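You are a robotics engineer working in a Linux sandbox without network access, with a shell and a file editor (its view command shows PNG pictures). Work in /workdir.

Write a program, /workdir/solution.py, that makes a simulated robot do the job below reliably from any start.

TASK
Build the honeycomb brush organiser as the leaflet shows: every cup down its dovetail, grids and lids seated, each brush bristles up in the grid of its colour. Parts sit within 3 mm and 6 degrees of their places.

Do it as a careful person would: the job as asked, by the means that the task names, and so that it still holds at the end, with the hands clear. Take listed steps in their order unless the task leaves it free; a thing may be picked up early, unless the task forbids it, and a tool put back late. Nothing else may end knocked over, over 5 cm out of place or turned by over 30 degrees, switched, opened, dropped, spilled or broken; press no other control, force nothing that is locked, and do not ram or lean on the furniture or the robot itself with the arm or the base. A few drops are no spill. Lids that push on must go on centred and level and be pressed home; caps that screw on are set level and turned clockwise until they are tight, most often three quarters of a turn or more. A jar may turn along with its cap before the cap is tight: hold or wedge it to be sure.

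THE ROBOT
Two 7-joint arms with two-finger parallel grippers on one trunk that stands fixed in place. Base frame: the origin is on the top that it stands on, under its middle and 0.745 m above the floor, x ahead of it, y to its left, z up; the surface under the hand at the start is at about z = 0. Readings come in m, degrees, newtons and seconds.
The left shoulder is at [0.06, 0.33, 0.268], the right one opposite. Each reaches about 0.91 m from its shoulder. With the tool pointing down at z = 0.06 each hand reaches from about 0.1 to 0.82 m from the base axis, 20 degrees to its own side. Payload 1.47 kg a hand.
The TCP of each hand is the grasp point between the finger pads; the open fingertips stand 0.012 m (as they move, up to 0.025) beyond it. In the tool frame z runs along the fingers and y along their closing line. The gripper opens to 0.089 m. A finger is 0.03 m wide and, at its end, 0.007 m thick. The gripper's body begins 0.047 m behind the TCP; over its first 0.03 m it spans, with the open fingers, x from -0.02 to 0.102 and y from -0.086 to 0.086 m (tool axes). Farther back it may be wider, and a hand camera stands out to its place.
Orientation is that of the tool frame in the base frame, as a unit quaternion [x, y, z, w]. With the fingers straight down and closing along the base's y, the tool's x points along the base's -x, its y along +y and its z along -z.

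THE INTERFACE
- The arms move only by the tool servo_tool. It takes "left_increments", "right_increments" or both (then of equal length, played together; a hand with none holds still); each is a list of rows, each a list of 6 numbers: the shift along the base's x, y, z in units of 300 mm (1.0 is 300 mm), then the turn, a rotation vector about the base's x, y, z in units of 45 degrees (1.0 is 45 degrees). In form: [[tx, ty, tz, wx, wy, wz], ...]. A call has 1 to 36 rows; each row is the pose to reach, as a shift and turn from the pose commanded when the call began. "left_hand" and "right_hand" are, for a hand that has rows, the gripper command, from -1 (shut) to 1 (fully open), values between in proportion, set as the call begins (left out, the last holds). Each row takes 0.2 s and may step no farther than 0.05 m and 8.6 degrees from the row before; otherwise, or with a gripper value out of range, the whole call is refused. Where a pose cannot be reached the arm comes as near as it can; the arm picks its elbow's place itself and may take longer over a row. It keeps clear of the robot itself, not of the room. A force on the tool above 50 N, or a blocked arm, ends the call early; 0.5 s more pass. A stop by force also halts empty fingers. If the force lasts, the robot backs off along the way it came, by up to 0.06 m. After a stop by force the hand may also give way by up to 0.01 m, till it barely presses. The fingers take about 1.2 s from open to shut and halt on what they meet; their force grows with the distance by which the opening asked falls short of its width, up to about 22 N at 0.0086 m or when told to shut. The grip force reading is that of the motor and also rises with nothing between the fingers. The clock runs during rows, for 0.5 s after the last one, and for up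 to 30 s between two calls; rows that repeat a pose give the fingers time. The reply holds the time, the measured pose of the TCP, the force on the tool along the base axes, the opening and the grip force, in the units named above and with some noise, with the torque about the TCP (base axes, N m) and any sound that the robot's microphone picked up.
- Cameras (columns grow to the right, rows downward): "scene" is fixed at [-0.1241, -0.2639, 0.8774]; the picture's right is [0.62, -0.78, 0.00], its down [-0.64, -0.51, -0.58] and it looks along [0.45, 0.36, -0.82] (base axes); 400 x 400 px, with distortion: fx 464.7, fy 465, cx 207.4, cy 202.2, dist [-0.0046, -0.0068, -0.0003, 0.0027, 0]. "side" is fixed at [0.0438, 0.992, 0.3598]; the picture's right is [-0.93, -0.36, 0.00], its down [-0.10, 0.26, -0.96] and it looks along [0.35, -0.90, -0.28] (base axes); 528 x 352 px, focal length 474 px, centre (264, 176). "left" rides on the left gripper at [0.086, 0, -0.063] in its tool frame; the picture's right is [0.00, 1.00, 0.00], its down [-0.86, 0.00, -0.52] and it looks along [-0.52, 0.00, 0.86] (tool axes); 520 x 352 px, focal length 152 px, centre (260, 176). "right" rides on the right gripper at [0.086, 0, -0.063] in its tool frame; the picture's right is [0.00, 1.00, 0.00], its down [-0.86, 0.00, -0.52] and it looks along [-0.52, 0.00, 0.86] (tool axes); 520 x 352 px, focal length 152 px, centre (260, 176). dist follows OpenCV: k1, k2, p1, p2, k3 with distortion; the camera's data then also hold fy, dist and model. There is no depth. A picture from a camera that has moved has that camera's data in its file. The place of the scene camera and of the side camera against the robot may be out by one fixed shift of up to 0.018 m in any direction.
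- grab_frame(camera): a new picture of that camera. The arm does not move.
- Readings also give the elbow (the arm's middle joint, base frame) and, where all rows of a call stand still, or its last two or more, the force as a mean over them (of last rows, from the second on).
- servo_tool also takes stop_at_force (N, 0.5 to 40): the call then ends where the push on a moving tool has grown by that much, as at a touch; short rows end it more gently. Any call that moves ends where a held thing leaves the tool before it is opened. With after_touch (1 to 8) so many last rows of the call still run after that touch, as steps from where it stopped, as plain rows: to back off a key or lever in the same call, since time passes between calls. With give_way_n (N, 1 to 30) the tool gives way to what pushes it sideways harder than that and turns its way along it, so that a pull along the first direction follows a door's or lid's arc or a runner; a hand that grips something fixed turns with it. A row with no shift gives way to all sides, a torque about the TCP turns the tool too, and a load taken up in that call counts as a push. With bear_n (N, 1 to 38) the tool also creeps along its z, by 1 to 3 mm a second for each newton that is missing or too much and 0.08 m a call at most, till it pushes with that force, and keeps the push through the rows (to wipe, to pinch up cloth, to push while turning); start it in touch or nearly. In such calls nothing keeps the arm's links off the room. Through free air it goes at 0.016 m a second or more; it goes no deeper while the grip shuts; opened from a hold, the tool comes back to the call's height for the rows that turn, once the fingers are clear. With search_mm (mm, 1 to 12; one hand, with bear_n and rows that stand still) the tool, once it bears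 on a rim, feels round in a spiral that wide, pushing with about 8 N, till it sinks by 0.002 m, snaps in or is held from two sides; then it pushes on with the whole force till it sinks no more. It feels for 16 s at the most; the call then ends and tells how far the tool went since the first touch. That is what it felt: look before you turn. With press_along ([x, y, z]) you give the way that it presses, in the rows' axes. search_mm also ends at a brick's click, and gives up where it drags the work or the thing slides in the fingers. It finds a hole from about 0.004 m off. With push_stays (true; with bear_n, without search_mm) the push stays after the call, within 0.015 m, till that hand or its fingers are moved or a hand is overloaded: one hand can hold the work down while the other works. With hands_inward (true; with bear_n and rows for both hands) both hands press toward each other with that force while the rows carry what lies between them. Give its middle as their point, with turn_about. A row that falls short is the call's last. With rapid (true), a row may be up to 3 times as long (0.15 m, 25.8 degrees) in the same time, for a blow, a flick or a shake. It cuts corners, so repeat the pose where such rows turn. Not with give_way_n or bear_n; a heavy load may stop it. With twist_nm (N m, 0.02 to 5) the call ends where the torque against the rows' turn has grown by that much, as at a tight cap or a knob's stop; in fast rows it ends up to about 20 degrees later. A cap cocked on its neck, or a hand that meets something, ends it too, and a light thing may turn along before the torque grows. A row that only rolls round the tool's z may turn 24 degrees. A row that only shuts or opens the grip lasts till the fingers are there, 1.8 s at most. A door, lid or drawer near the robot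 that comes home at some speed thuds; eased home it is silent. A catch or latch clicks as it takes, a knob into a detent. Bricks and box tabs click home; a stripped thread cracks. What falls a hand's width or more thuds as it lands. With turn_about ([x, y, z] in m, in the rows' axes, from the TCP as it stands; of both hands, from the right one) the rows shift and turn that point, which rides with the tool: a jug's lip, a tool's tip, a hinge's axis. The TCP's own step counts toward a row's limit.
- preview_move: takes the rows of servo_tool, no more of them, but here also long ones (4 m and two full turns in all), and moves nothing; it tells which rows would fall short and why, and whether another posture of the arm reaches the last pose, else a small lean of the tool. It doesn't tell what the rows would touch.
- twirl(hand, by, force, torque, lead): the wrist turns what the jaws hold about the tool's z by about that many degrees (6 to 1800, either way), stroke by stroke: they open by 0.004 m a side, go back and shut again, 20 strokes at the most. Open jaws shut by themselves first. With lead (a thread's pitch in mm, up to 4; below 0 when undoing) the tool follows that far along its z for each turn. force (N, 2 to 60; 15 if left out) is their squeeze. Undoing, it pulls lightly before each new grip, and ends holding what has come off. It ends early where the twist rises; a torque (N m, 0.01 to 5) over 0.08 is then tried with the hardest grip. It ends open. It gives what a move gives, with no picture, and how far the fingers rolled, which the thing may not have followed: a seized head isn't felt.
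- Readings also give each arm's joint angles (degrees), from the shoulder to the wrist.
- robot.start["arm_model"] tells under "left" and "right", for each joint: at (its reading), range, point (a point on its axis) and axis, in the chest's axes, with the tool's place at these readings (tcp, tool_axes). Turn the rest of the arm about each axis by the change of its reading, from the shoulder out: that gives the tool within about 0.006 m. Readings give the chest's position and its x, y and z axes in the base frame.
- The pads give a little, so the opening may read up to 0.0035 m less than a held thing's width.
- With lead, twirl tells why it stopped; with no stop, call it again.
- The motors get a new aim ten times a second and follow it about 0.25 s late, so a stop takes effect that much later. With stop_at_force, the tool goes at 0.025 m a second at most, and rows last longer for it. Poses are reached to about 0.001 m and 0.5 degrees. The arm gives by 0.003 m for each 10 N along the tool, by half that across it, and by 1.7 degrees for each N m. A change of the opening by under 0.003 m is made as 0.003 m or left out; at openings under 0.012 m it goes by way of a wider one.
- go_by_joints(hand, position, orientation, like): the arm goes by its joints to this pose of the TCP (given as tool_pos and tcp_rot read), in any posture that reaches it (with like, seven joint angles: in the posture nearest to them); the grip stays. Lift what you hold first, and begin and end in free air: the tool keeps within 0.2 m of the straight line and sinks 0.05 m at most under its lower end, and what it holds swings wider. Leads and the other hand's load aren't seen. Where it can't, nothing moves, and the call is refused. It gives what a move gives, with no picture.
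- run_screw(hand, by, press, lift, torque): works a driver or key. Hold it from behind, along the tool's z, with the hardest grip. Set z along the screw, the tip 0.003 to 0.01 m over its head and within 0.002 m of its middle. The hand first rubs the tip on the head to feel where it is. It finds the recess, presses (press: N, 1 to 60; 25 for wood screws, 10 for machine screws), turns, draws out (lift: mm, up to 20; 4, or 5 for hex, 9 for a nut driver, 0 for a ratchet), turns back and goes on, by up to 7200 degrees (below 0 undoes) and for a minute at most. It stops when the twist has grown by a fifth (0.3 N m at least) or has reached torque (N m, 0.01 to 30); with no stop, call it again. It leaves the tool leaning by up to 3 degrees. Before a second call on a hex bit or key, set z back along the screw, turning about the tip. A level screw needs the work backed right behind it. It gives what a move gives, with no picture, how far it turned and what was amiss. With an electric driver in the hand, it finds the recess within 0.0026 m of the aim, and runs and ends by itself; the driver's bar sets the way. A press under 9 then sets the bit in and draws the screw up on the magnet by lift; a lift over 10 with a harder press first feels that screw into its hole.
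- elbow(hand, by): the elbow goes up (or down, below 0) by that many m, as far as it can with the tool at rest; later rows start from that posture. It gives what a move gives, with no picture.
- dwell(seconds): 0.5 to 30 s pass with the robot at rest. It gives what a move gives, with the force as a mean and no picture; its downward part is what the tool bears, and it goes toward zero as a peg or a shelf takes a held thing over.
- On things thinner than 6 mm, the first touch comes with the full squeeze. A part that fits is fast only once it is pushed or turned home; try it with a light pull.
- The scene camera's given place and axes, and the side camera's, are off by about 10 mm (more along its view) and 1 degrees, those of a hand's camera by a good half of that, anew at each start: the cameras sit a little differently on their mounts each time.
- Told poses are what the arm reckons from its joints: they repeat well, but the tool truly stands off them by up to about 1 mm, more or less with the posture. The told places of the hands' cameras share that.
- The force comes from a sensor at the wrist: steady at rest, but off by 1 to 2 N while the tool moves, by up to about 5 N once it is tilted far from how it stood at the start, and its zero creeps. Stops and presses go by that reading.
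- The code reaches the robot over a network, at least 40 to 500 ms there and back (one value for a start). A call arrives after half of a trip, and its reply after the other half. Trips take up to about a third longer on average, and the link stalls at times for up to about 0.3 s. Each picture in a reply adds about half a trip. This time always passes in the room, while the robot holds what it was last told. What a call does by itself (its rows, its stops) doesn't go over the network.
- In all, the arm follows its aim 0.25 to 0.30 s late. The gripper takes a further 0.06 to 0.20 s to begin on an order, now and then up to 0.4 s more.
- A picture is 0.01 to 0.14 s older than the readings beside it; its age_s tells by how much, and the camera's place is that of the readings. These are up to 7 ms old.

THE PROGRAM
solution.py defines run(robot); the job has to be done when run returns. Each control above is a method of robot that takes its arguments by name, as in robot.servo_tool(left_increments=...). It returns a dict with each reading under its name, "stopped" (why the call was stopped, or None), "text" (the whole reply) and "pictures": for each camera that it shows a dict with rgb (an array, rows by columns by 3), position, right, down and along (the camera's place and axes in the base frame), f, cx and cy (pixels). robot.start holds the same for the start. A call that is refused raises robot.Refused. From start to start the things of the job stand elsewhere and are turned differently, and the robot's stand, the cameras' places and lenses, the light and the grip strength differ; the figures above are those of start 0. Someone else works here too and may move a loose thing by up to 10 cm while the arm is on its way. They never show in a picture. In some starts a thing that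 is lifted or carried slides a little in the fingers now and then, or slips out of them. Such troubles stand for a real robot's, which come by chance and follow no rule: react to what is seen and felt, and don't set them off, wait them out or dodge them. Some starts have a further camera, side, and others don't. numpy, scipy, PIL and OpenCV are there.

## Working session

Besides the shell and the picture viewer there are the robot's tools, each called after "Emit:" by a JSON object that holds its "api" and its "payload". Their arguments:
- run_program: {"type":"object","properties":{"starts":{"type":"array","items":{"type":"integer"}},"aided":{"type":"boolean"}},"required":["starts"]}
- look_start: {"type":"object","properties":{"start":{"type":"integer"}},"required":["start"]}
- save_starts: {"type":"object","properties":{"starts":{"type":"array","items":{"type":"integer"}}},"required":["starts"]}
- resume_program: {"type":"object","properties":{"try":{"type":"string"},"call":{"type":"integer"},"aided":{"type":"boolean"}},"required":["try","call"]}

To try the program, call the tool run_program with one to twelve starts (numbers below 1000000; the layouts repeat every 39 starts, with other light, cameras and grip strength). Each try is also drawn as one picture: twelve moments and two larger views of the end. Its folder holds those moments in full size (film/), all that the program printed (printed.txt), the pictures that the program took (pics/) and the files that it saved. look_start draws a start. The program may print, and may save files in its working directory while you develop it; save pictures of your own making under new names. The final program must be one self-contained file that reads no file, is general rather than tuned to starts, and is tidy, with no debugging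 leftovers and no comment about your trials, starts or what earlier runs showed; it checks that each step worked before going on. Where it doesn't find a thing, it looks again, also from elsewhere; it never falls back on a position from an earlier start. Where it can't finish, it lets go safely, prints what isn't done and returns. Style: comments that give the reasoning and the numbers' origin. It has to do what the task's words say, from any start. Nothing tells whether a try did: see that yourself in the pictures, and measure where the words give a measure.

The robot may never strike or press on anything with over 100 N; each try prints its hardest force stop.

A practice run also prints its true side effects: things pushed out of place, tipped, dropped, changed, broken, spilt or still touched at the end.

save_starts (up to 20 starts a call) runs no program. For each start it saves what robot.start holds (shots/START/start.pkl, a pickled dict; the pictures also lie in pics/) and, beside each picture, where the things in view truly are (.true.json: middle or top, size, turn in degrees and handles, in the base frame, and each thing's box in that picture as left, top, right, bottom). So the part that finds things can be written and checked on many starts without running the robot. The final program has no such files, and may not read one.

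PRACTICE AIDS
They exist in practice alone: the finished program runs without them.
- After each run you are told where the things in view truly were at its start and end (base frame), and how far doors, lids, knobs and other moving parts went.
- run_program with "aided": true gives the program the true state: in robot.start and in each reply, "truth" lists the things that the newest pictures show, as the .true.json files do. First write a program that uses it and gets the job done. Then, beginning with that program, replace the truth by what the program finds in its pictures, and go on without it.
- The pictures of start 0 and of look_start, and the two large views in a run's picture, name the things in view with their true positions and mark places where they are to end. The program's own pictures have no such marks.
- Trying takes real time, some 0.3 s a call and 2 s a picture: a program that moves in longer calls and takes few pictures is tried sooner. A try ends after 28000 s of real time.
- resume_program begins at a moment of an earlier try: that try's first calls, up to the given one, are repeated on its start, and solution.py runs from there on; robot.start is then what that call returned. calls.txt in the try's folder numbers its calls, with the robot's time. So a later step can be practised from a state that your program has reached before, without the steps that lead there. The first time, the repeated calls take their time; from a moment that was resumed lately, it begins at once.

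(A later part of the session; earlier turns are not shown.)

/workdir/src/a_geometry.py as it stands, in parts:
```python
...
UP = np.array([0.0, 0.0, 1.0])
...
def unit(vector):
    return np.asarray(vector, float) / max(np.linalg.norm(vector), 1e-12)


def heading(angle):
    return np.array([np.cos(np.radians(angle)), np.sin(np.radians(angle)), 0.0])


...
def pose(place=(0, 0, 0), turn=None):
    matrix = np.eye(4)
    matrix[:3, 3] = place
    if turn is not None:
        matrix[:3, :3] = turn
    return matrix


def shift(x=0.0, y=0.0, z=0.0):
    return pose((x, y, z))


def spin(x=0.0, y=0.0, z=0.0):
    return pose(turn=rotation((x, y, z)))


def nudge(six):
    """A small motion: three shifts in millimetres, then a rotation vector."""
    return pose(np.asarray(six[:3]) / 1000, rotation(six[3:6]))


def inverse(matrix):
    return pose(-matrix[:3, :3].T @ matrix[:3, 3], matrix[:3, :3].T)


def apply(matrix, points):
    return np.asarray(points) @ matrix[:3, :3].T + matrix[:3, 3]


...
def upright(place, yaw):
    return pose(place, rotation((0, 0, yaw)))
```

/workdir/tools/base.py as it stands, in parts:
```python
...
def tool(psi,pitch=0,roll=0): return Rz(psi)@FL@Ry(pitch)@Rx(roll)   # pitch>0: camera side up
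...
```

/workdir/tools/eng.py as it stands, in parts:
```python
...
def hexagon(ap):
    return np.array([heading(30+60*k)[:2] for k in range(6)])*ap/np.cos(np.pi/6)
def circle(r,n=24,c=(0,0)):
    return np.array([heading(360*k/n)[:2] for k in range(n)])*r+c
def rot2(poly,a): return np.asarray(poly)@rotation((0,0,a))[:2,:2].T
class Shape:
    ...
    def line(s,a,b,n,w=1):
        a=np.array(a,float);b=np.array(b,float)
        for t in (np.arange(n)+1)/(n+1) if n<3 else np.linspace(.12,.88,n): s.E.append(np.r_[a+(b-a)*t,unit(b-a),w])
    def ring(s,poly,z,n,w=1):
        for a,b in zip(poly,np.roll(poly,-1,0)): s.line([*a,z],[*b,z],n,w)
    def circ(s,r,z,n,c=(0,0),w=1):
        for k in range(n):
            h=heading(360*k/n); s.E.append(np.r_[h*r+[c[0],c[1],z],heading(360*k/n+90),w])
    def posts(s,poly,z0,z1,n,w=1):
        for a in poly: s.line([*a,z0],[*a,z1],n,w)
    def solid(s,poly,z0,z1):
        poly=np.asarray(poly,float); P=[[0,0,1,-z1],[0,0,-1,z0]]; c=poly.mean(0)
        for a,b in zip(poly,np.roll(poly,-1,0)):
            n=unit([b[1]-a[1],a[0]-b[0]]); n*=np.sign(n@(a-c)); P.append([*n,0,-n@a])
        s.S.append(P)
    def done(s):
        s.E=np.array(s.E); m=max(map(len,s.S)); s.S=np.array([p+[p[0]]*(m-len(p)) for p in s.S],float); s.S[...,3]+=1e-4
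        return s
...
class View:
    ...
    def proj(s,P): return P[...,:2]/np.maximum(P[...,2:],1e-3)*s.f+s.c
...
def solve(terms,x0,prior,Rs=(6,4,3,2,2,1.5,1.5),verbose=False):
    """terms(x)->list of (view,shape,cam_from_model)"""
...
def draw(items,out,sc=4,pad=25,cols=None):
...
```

View /workdir/v/a.png

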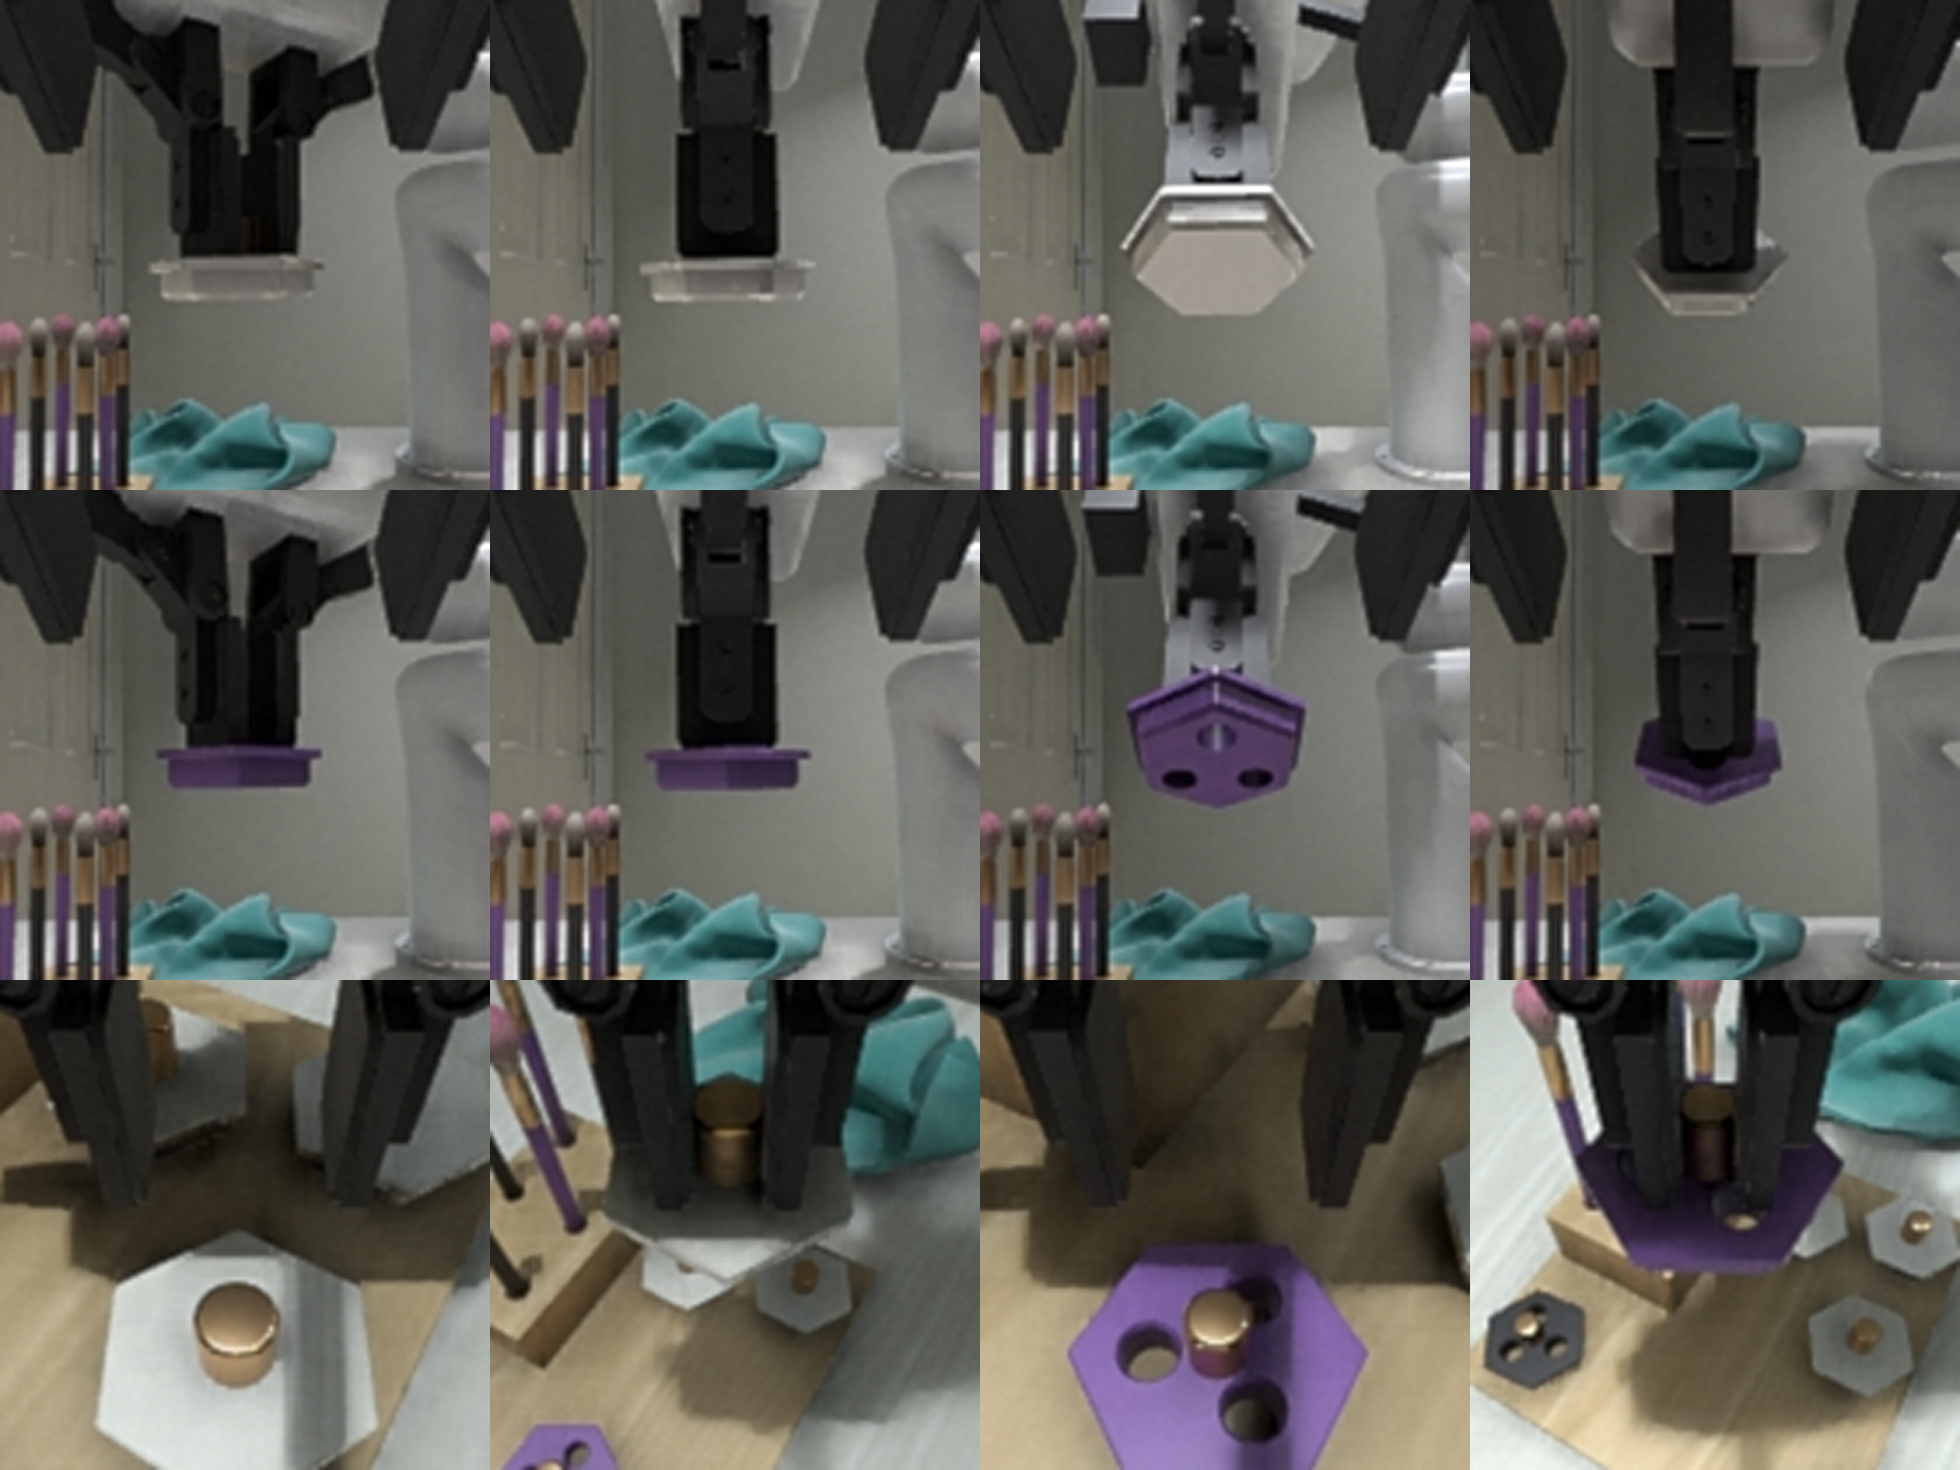

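View /workdir/v/b.png

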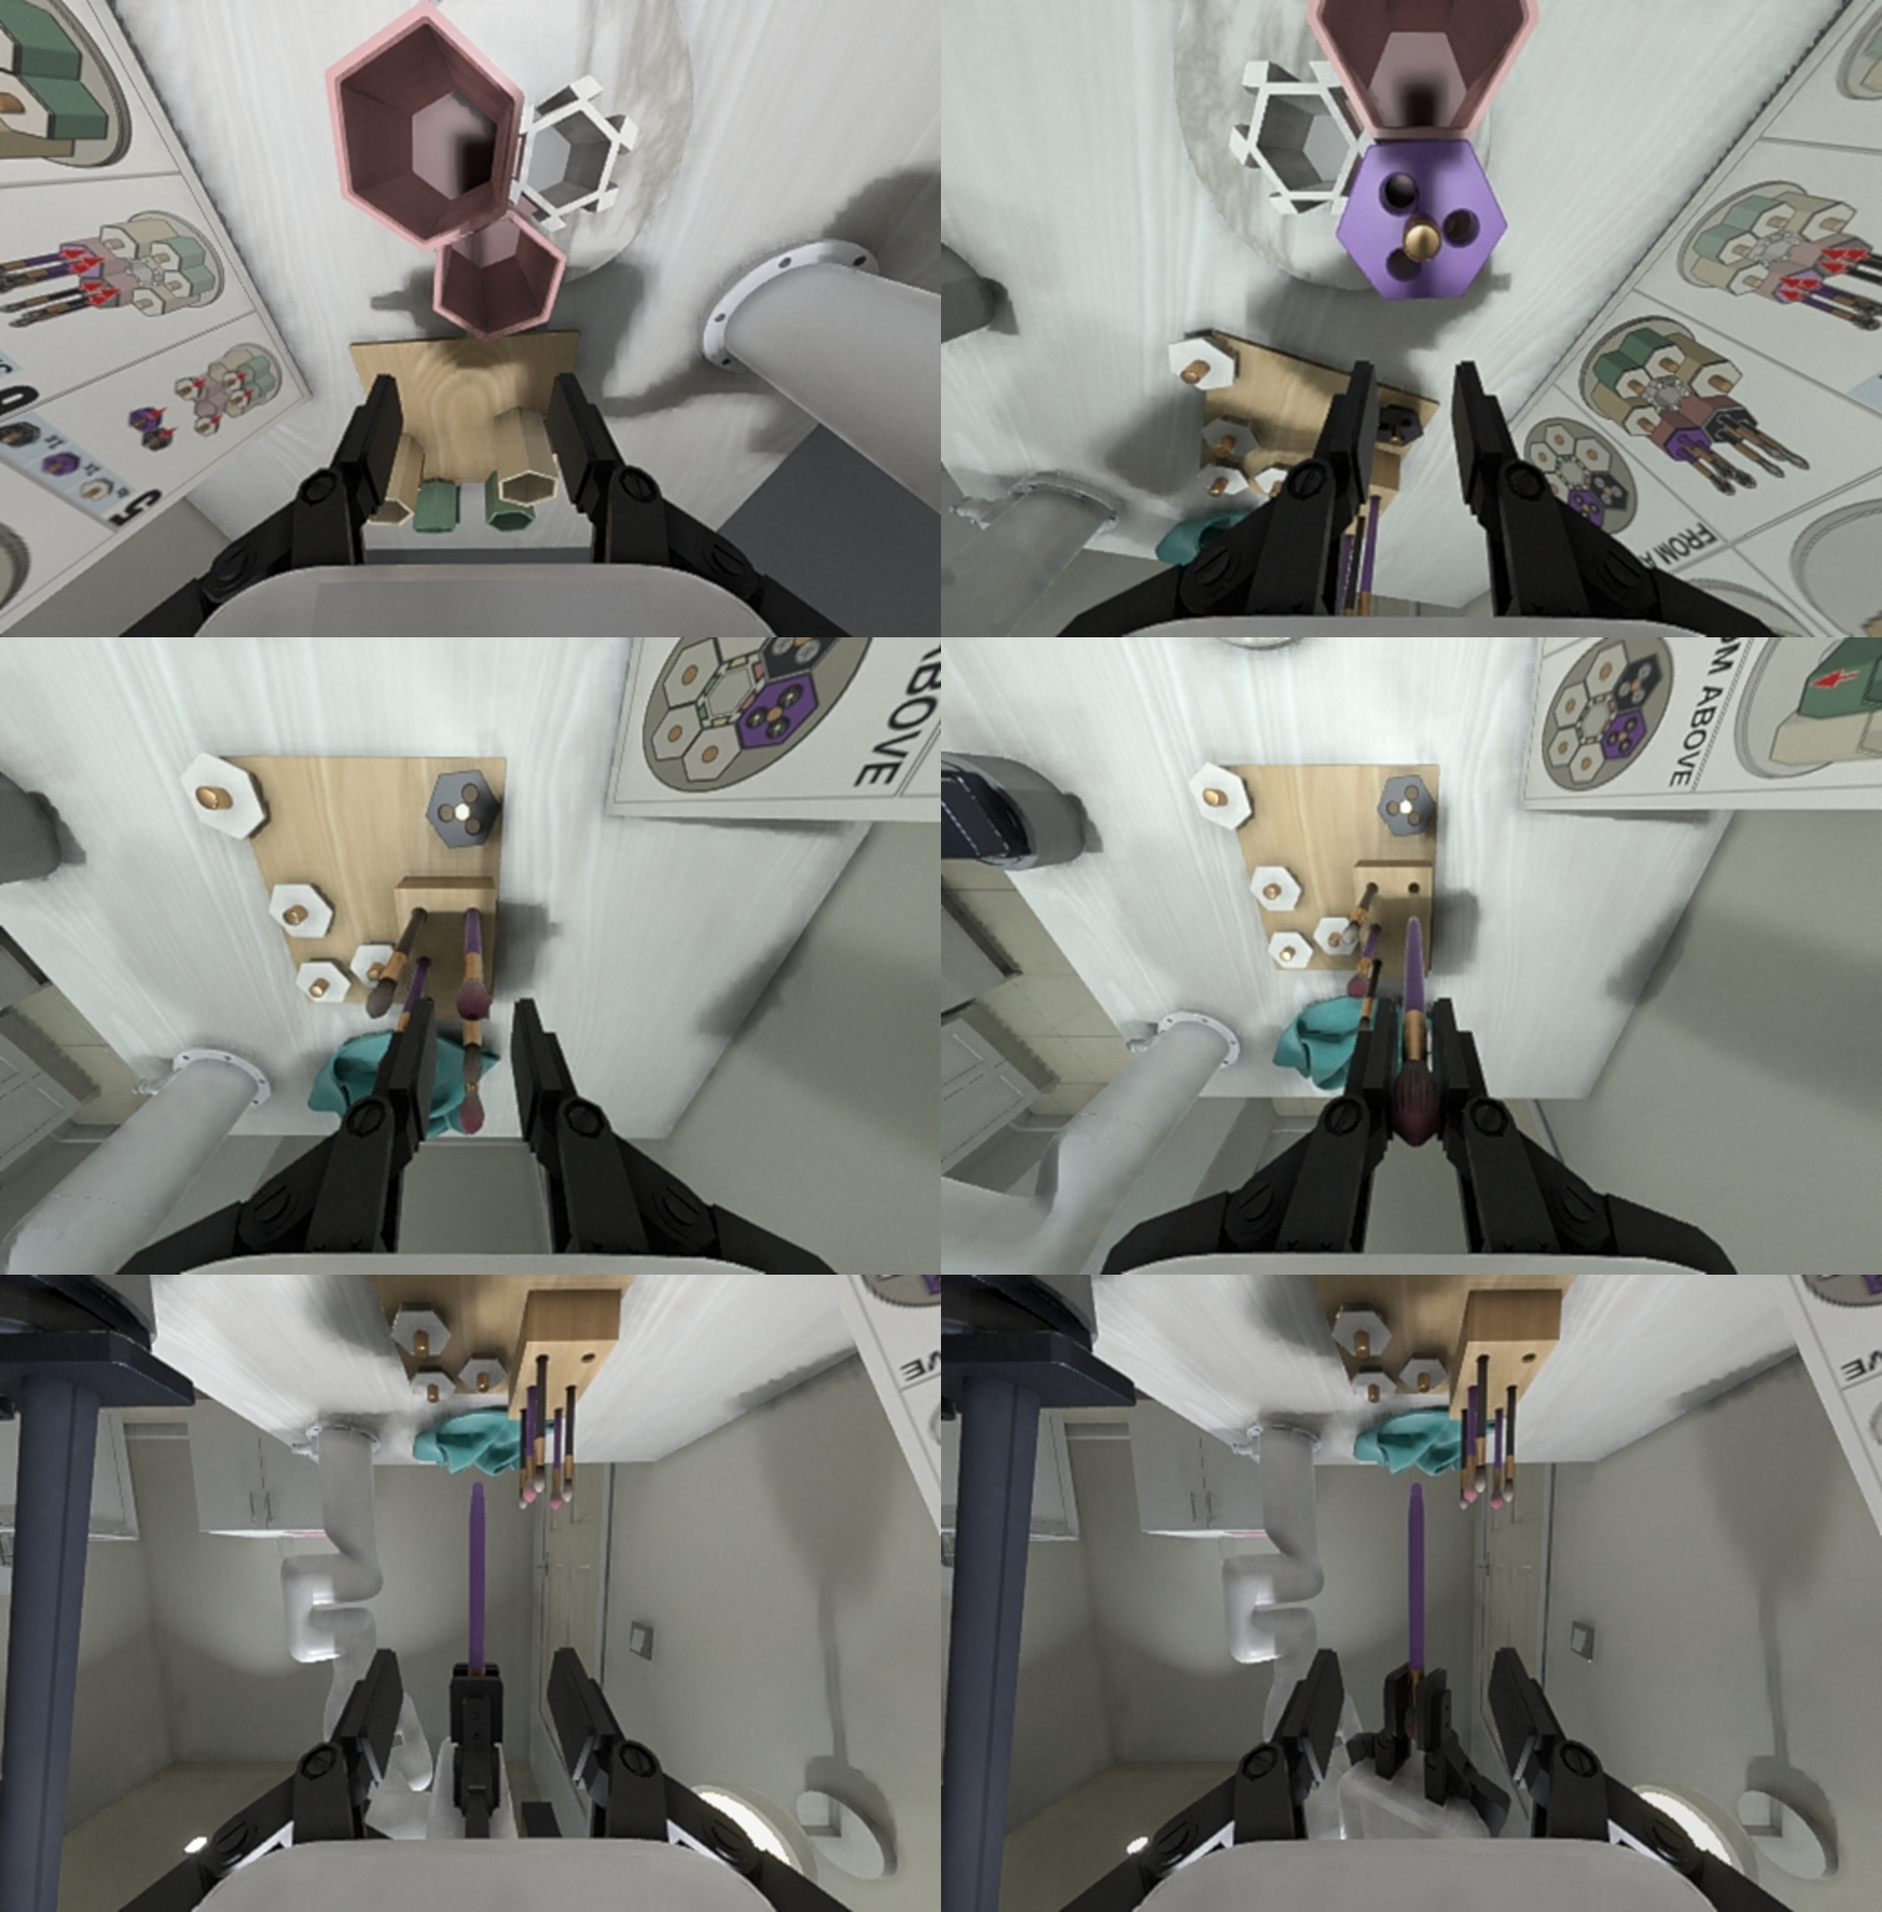

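```bash
cd /workdir; cat > tools/m3.py <<'E'
exec(open('/workdir/tools/eng.py').read())
c=np.load('v/cal2.npy'); CAL={'left':nudge(c[:6]),'right':nudge(c[6:12])}
def ld(n,run='005_start2'):
    v=View(glob.glob(f'runs/{run}/{n:03d}_*.pkl')[0]); v.cam=v.told@CAL[v.hand]; v.icam=inverse(v.cam); return v
def toolof(v,h): st=v.d['state']; return pose(st[h+'_tool_pos'],Rotation.from_quat(st[h+'_tcp_rot']).as_matrix())
@functools.lru_cache(64)
def cup(A=25.5,I=23,ch=2,ro=31.5,rw=8.5,rn=5,rh=45,fl=3,ic=1.5,H=92):
    A,I,ch,ro,rw,rn,rh,fl,ic,H=np.array([A,I,ch,ro,rw,rn,rh,fl,ic,H])/1000
    s=Shape(); s.ring(hexagon(A),H,6); s.ring(hexagon(I),H,6); s.ring(hexagon(A),ch,5,.5); s.posts(hexagon(A),ch,H,12); s.ring(hexagon(I-ic),fl,3,.5)
    q=np.array([(A,-rn),(ro,-rw),(ro,rw),(A,rn)])
    for a,b,n in zip(q,q[1:],(2,4,2)): s.line([*a,rh],[*b,rh],n)
    s.posts(q[1:3],ch,rh,8); s.solid(q,ch,rh)
    for k in range(6): s.solid(rot2([(I,-I*.577),(A,-A*.577),(A,A*.577),(I,I*.577)],60*k),ch,H)
    s.solid(hexagon(A-.001),0,fl)
    return s.done()
@functools.lru_cache(64)
def lid(A=25.5,Pa=22,t=3,p=9,kr=7.5,kh=15,hr=5.5,ho=13.5,grid=0):
    A,Pa,t,p,kr,kh,hr,ho=np.array([A,Pa,t,p,kr,kh,hr,ho])/1000
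    s=Shape(); s.ring(hexagon(A),0,6); s.ring(hexagon(A),-t,4,.3); s.ring(hexagon(Pa-.001),-t-p,5,.5); s.posts(hexagon(Pa),-t-p+.001,-t,2)
    s.solid(hexagon(A),-t,0); s.solid(hexagon(Pa-.001),-t-p,-t); s.solid(circle(kr-.0003,12),0,kh-.0003)
    s.circ(kr-.0005,kh,16); s.C.append((kr,0,kr,kh,4,1))
    if grid:
        for k in range(3): s.circ(hr,0,14,heading(30+120*k)[:2]*ho)
    return s.done()
if __name__=='__main__':
    # cup
    g0=np.array([25.5,23,2,31.5,8.5,5,45,3,1.5])
    P1=upright((.294,.383,.008),116.)@shift(x=-.003); P2=upright((.398,.371,.008),33.)@shift(x=-.003)
    V1=[ld(0),ld(14,'004_start2'),ld(15,'004_start2')]; V2=[ld(4),ld(0),ld(14,'004_start2')]
    vs=ld(18,'004_start2'); vh=ld(17,'004_start2'); TL=toolof(vs,'left'); vb=ld(22,'004_start2')
    G=inverse(pose((.294,.383,.1022),upright((0,0,0),86)[:3,:3]@np.diag([1,-1,-1])))@P1
    vt=[ld(8),ld(9)]; S=upright((.2801,.2122,.012),53.4); P3=S@shift(x=.053)@spin(z=180); P4=S@spin(z=-60)@shift(x=.053)@spin(z=180)
    def terms(x):
        C=cup(*(g0+x[:9])); n=lambda i:nudge(x[9+6*i:15+6*i])
        return [(v,C,v.icam@P1@n(0)) for v in V1]+[(v,C,v.icam@P2@n(1)) for v in V2]+[(vs,C,vs.icam@TL@G@n(2)),(vh,C,vh.icam@vh.tool@G@n(2))]+[(v,C,v.icam@P3@n(3)) for v in vt]
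    x=solve(terms,np.zeros(33),[1]*6+[3,1,1]+[2,2,.1,.1,.1,2]*2+[2]*6+[2,2,1,1,1,2],Rs=(4,3,3,2,2,1.5,1.5,1.5),verbose=True); print('cup',g0+x[:9]); print(x[9:].reshape(-1,6))
    A=[(v,[(s,T)]) for v,s,T in terms(x)]; A=[A[k] for k in (2,3,6,8)]
    # lid and grid
    for nm,P,own,side,kr,extra in(('lid',upright((.25,-.075,.020),-90),(10,11),(14,15,16,17),7.5,0),('grid',upright((.301,-.006,.020),0),(18,19),(22,23,24,25),6,1)):
        g0=np.array([25.5,22,3,9,kr,15,5.5,13.5]); Vo=[ld(i) for i in own]; Vs=[ld(i) for i in side]; va=ld(own[1]+1); G=inverse(va.tool)@P
        def terms(x):
            C=lid(*(g0+x[:8]),extra)
            return [(v,C,v.icam@P@nudge(x[8:14])) for v in Vo]+[(v,C,v.icam@toolof(v,'right')@G@nudge(x[14:20])) for v in Vs]
        x=solve(terms,np.zeros(20),[1]*8+[2,2,1,.1,.1,2]+[2]*6,Rs=(4,3,3,2,2,1.5,1.5,1.5),verbose=True); print(nm,g0+x[:8]); print(x[8:].reshape(-1,6))
        T=terms(x); A+=[(v,[(s,t)]) for v,s,t in (T[1],T[4])]
    draw(A,'v/a.png',4,6)
E
time python3 tools/m3.py
```

```text
rms 0.212 wsum 529.0 1369
cup [25.46 22.91  1.31 31.64  7.8   4.61 42.04  3.42  0.13]
[[ 0.15 -0.49 -0.04  0.01  0.05 -0.29]
 [-0.16 -0.01 -0.05 -0.05  0.04 -0.02]
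 [-0.83 -0.1   0.77 -0.94  1.06  0.16]
 [-0.11  0.94  0.54 -0.15  0.03 -1.63]]
rms 0.221 wsum 142.0 442
lid [25.27 21.99  3.24  9.07  7.7  14.25  5.5  13.5 ]
[[-0.49 -0.17 -0.23  0.   -0.    0.01]
 [-0.11  0.54  0.51 -0.15  0.11 -0.03]]
rms 0.215 wsum 155.0 525
grid [25.21 21.73  3.12  8.73  5.85 15.06  6.32 13.08]
[[-0.1   0.42 -0.04  0.02 -0.01 -0.04]
 [ 0.3   0.05  0.14 -0.03 -0.21  0.05]]
real	0m2.619s
user	0m2.520s
sys	0m0.300s
```

View /workdir/v/a.png

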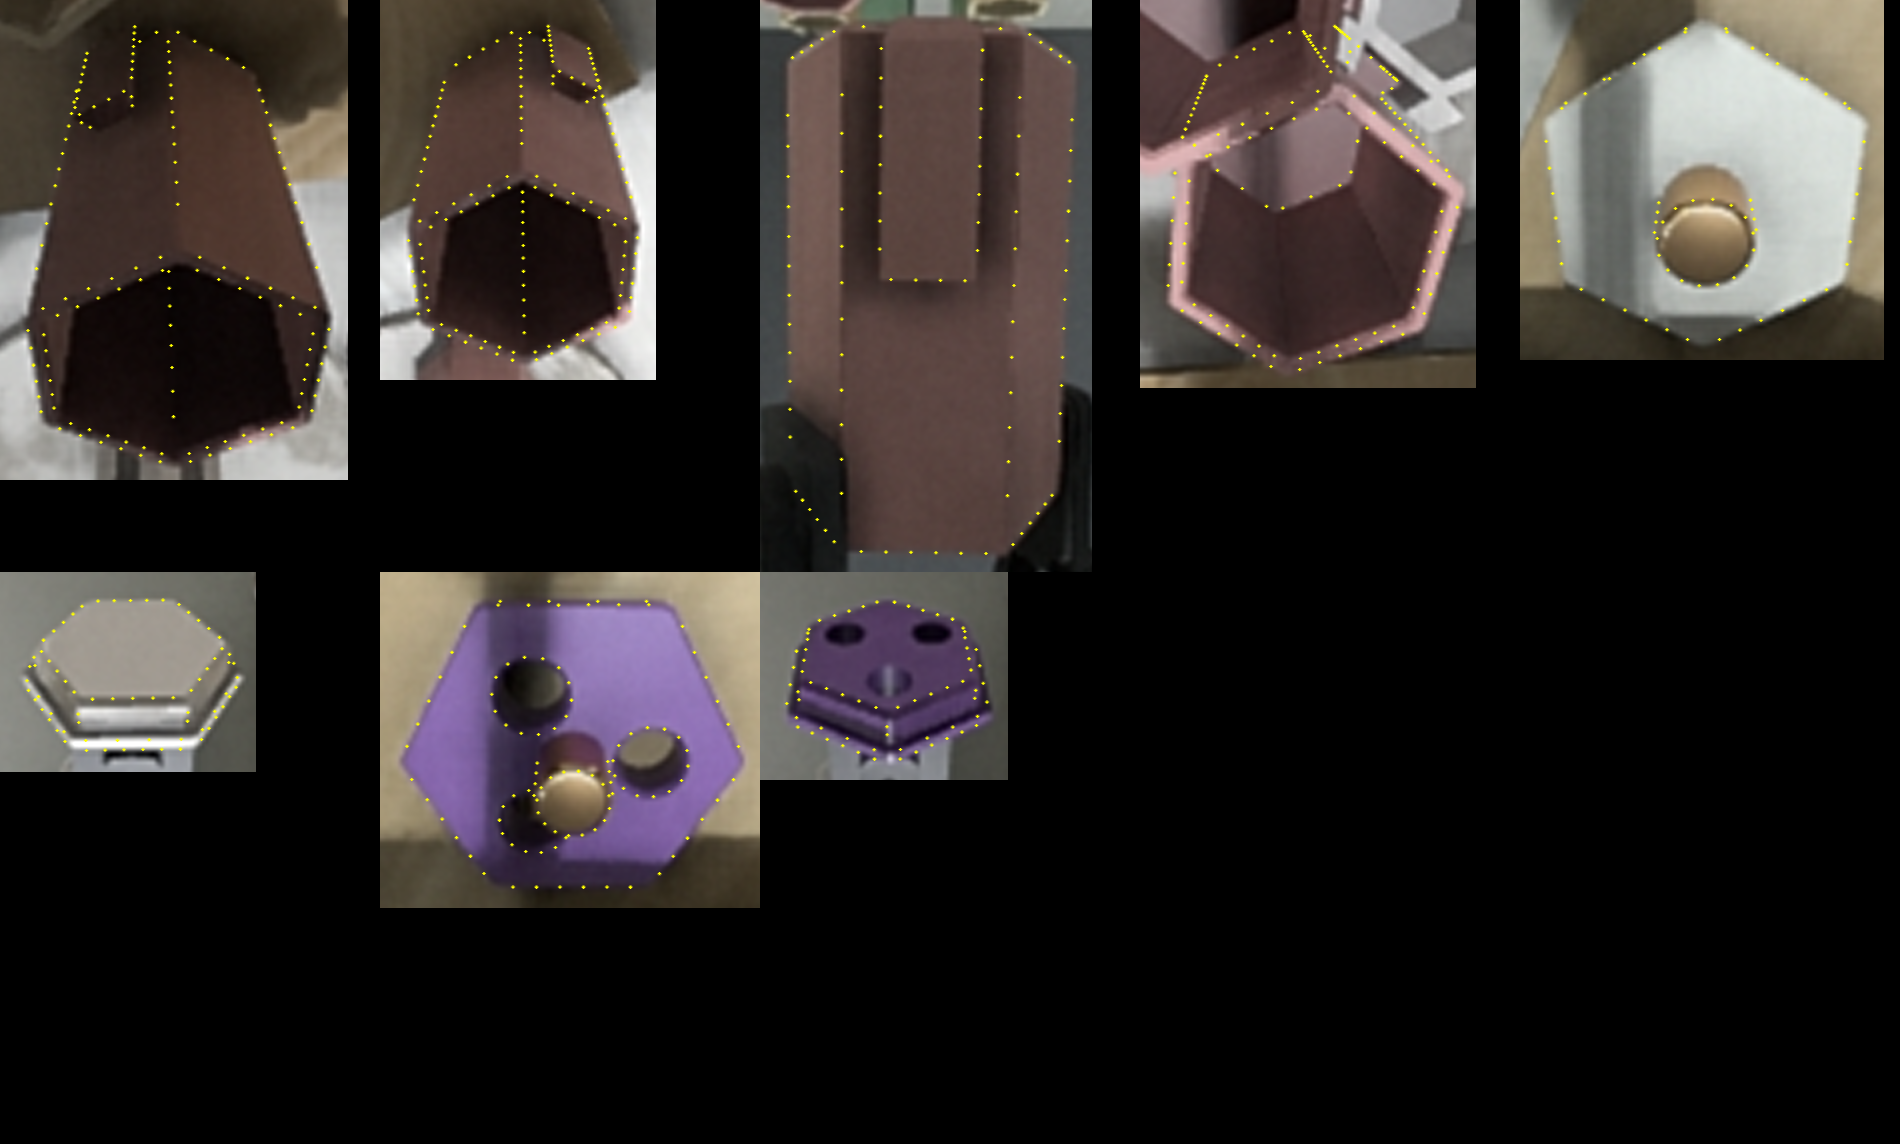

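```bash
cd /workdir; cat > tools/m4.py <<'E'
__name__='x'
exec(open('/workdir/tools/m3.py').read())
def plane(v,origin,ex,ey,x0,x1,y0,y1,sc=6):
    X,Y=np.meshgrid(np.arange(x0,x1,1/sc),np.arange(y1,y0,-1/sc))
    P=origin+X[...,None]/1000*ex+Y[...,None]/1000*ey
    u=v.proj(apply(v.icam,P)); im=cv2.remap(v.rgb[...,::-1].copy(),u[...,0].astype('f4'),u[...,1].astype('f4'),cv2.INTER_CUBIC)
    im=(255*(im/255.)**.7).astype('u1')
    for x in range(int(np.ceil(x0/10))*10,x1,10):
        cv2.line(im,(int((x-x0)*sc),0),(int((x-x0)*sc),8),(0,255,255)); 
        if x%20==0: cv2.putText(im,str(x),(int((x-x0)*sc)-8,20),0,.4,(0,255,255))
        for y in range(int(np.ceil(y0/10))*10,y1,10): cv2.circle(im,(int((x-x0)*sc),int((y1-y)*sc)),1,(0,255,0),-1)
    for y in range(int(np.ceil(y0/10))*10,y1,10): cv2.putText(im,str(y),(0,int((y1-y)*sc)+4),0,.4,(0,255,255))
    return im
def cat(ims):
    H=max(i.shape[0] for i in ims); return np.hstack([cv2.copyMakeBorder(i,0,H-i.shape[0],0,4,0) for i in ims])
ims=[]
v=ld(34); T=toolof(v,'right'); ims.append(plane(v,T[:3,3],T[:3,0],-T[:3,2],-70,120,-150,130,4))
v=ld(35); T=toolof(v,'right'); ims.append(plane(v,T[:3,3],T[:3,1],-T[:3,2],-80,80,-150,130,4))
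v=ld(15)
for b in([.365,-.066,.008],[.408,-.066,.008]):
    v=ld(31); e=unit(np.cross(UP,v.cam[:3,3]-b)); ims.append(plane(v,np.array(b),e,UP,-20,20,0,170,6))
cv2.imwrite('v/a.png',cat(ims))
ims=[]
v=ld(33); ims.append(plane(v,np.array([0,0,.05]),np.array([0,-1,0]),np.array([1,0,0]),-20,220,300,480,3))
v=ld(19,'004_start2'); T=toolof(v,'left'); ims.append(plane(v,T[:3,3],T[:3,1],-T[:3,2],-90,90,-40,110,3))
# leaflet from above panel
v=ld(30); im=cv2.resize(v.rgb[0:150,330:500,::-1],None,fx=4,fy=4,interpolation=cv2.INTER_CUBIC)
v=ld(31); im=cv2.resize(v.rgb[0:100,340:490,::-1],None,fx=5,fy=5,interpolation=cv2.INTER_CUBIC); ims.append(im)
cv2.imwrite('v/b.png',cat(ims))
E
python3 tools/m4.py
```

```text
(no output)
```

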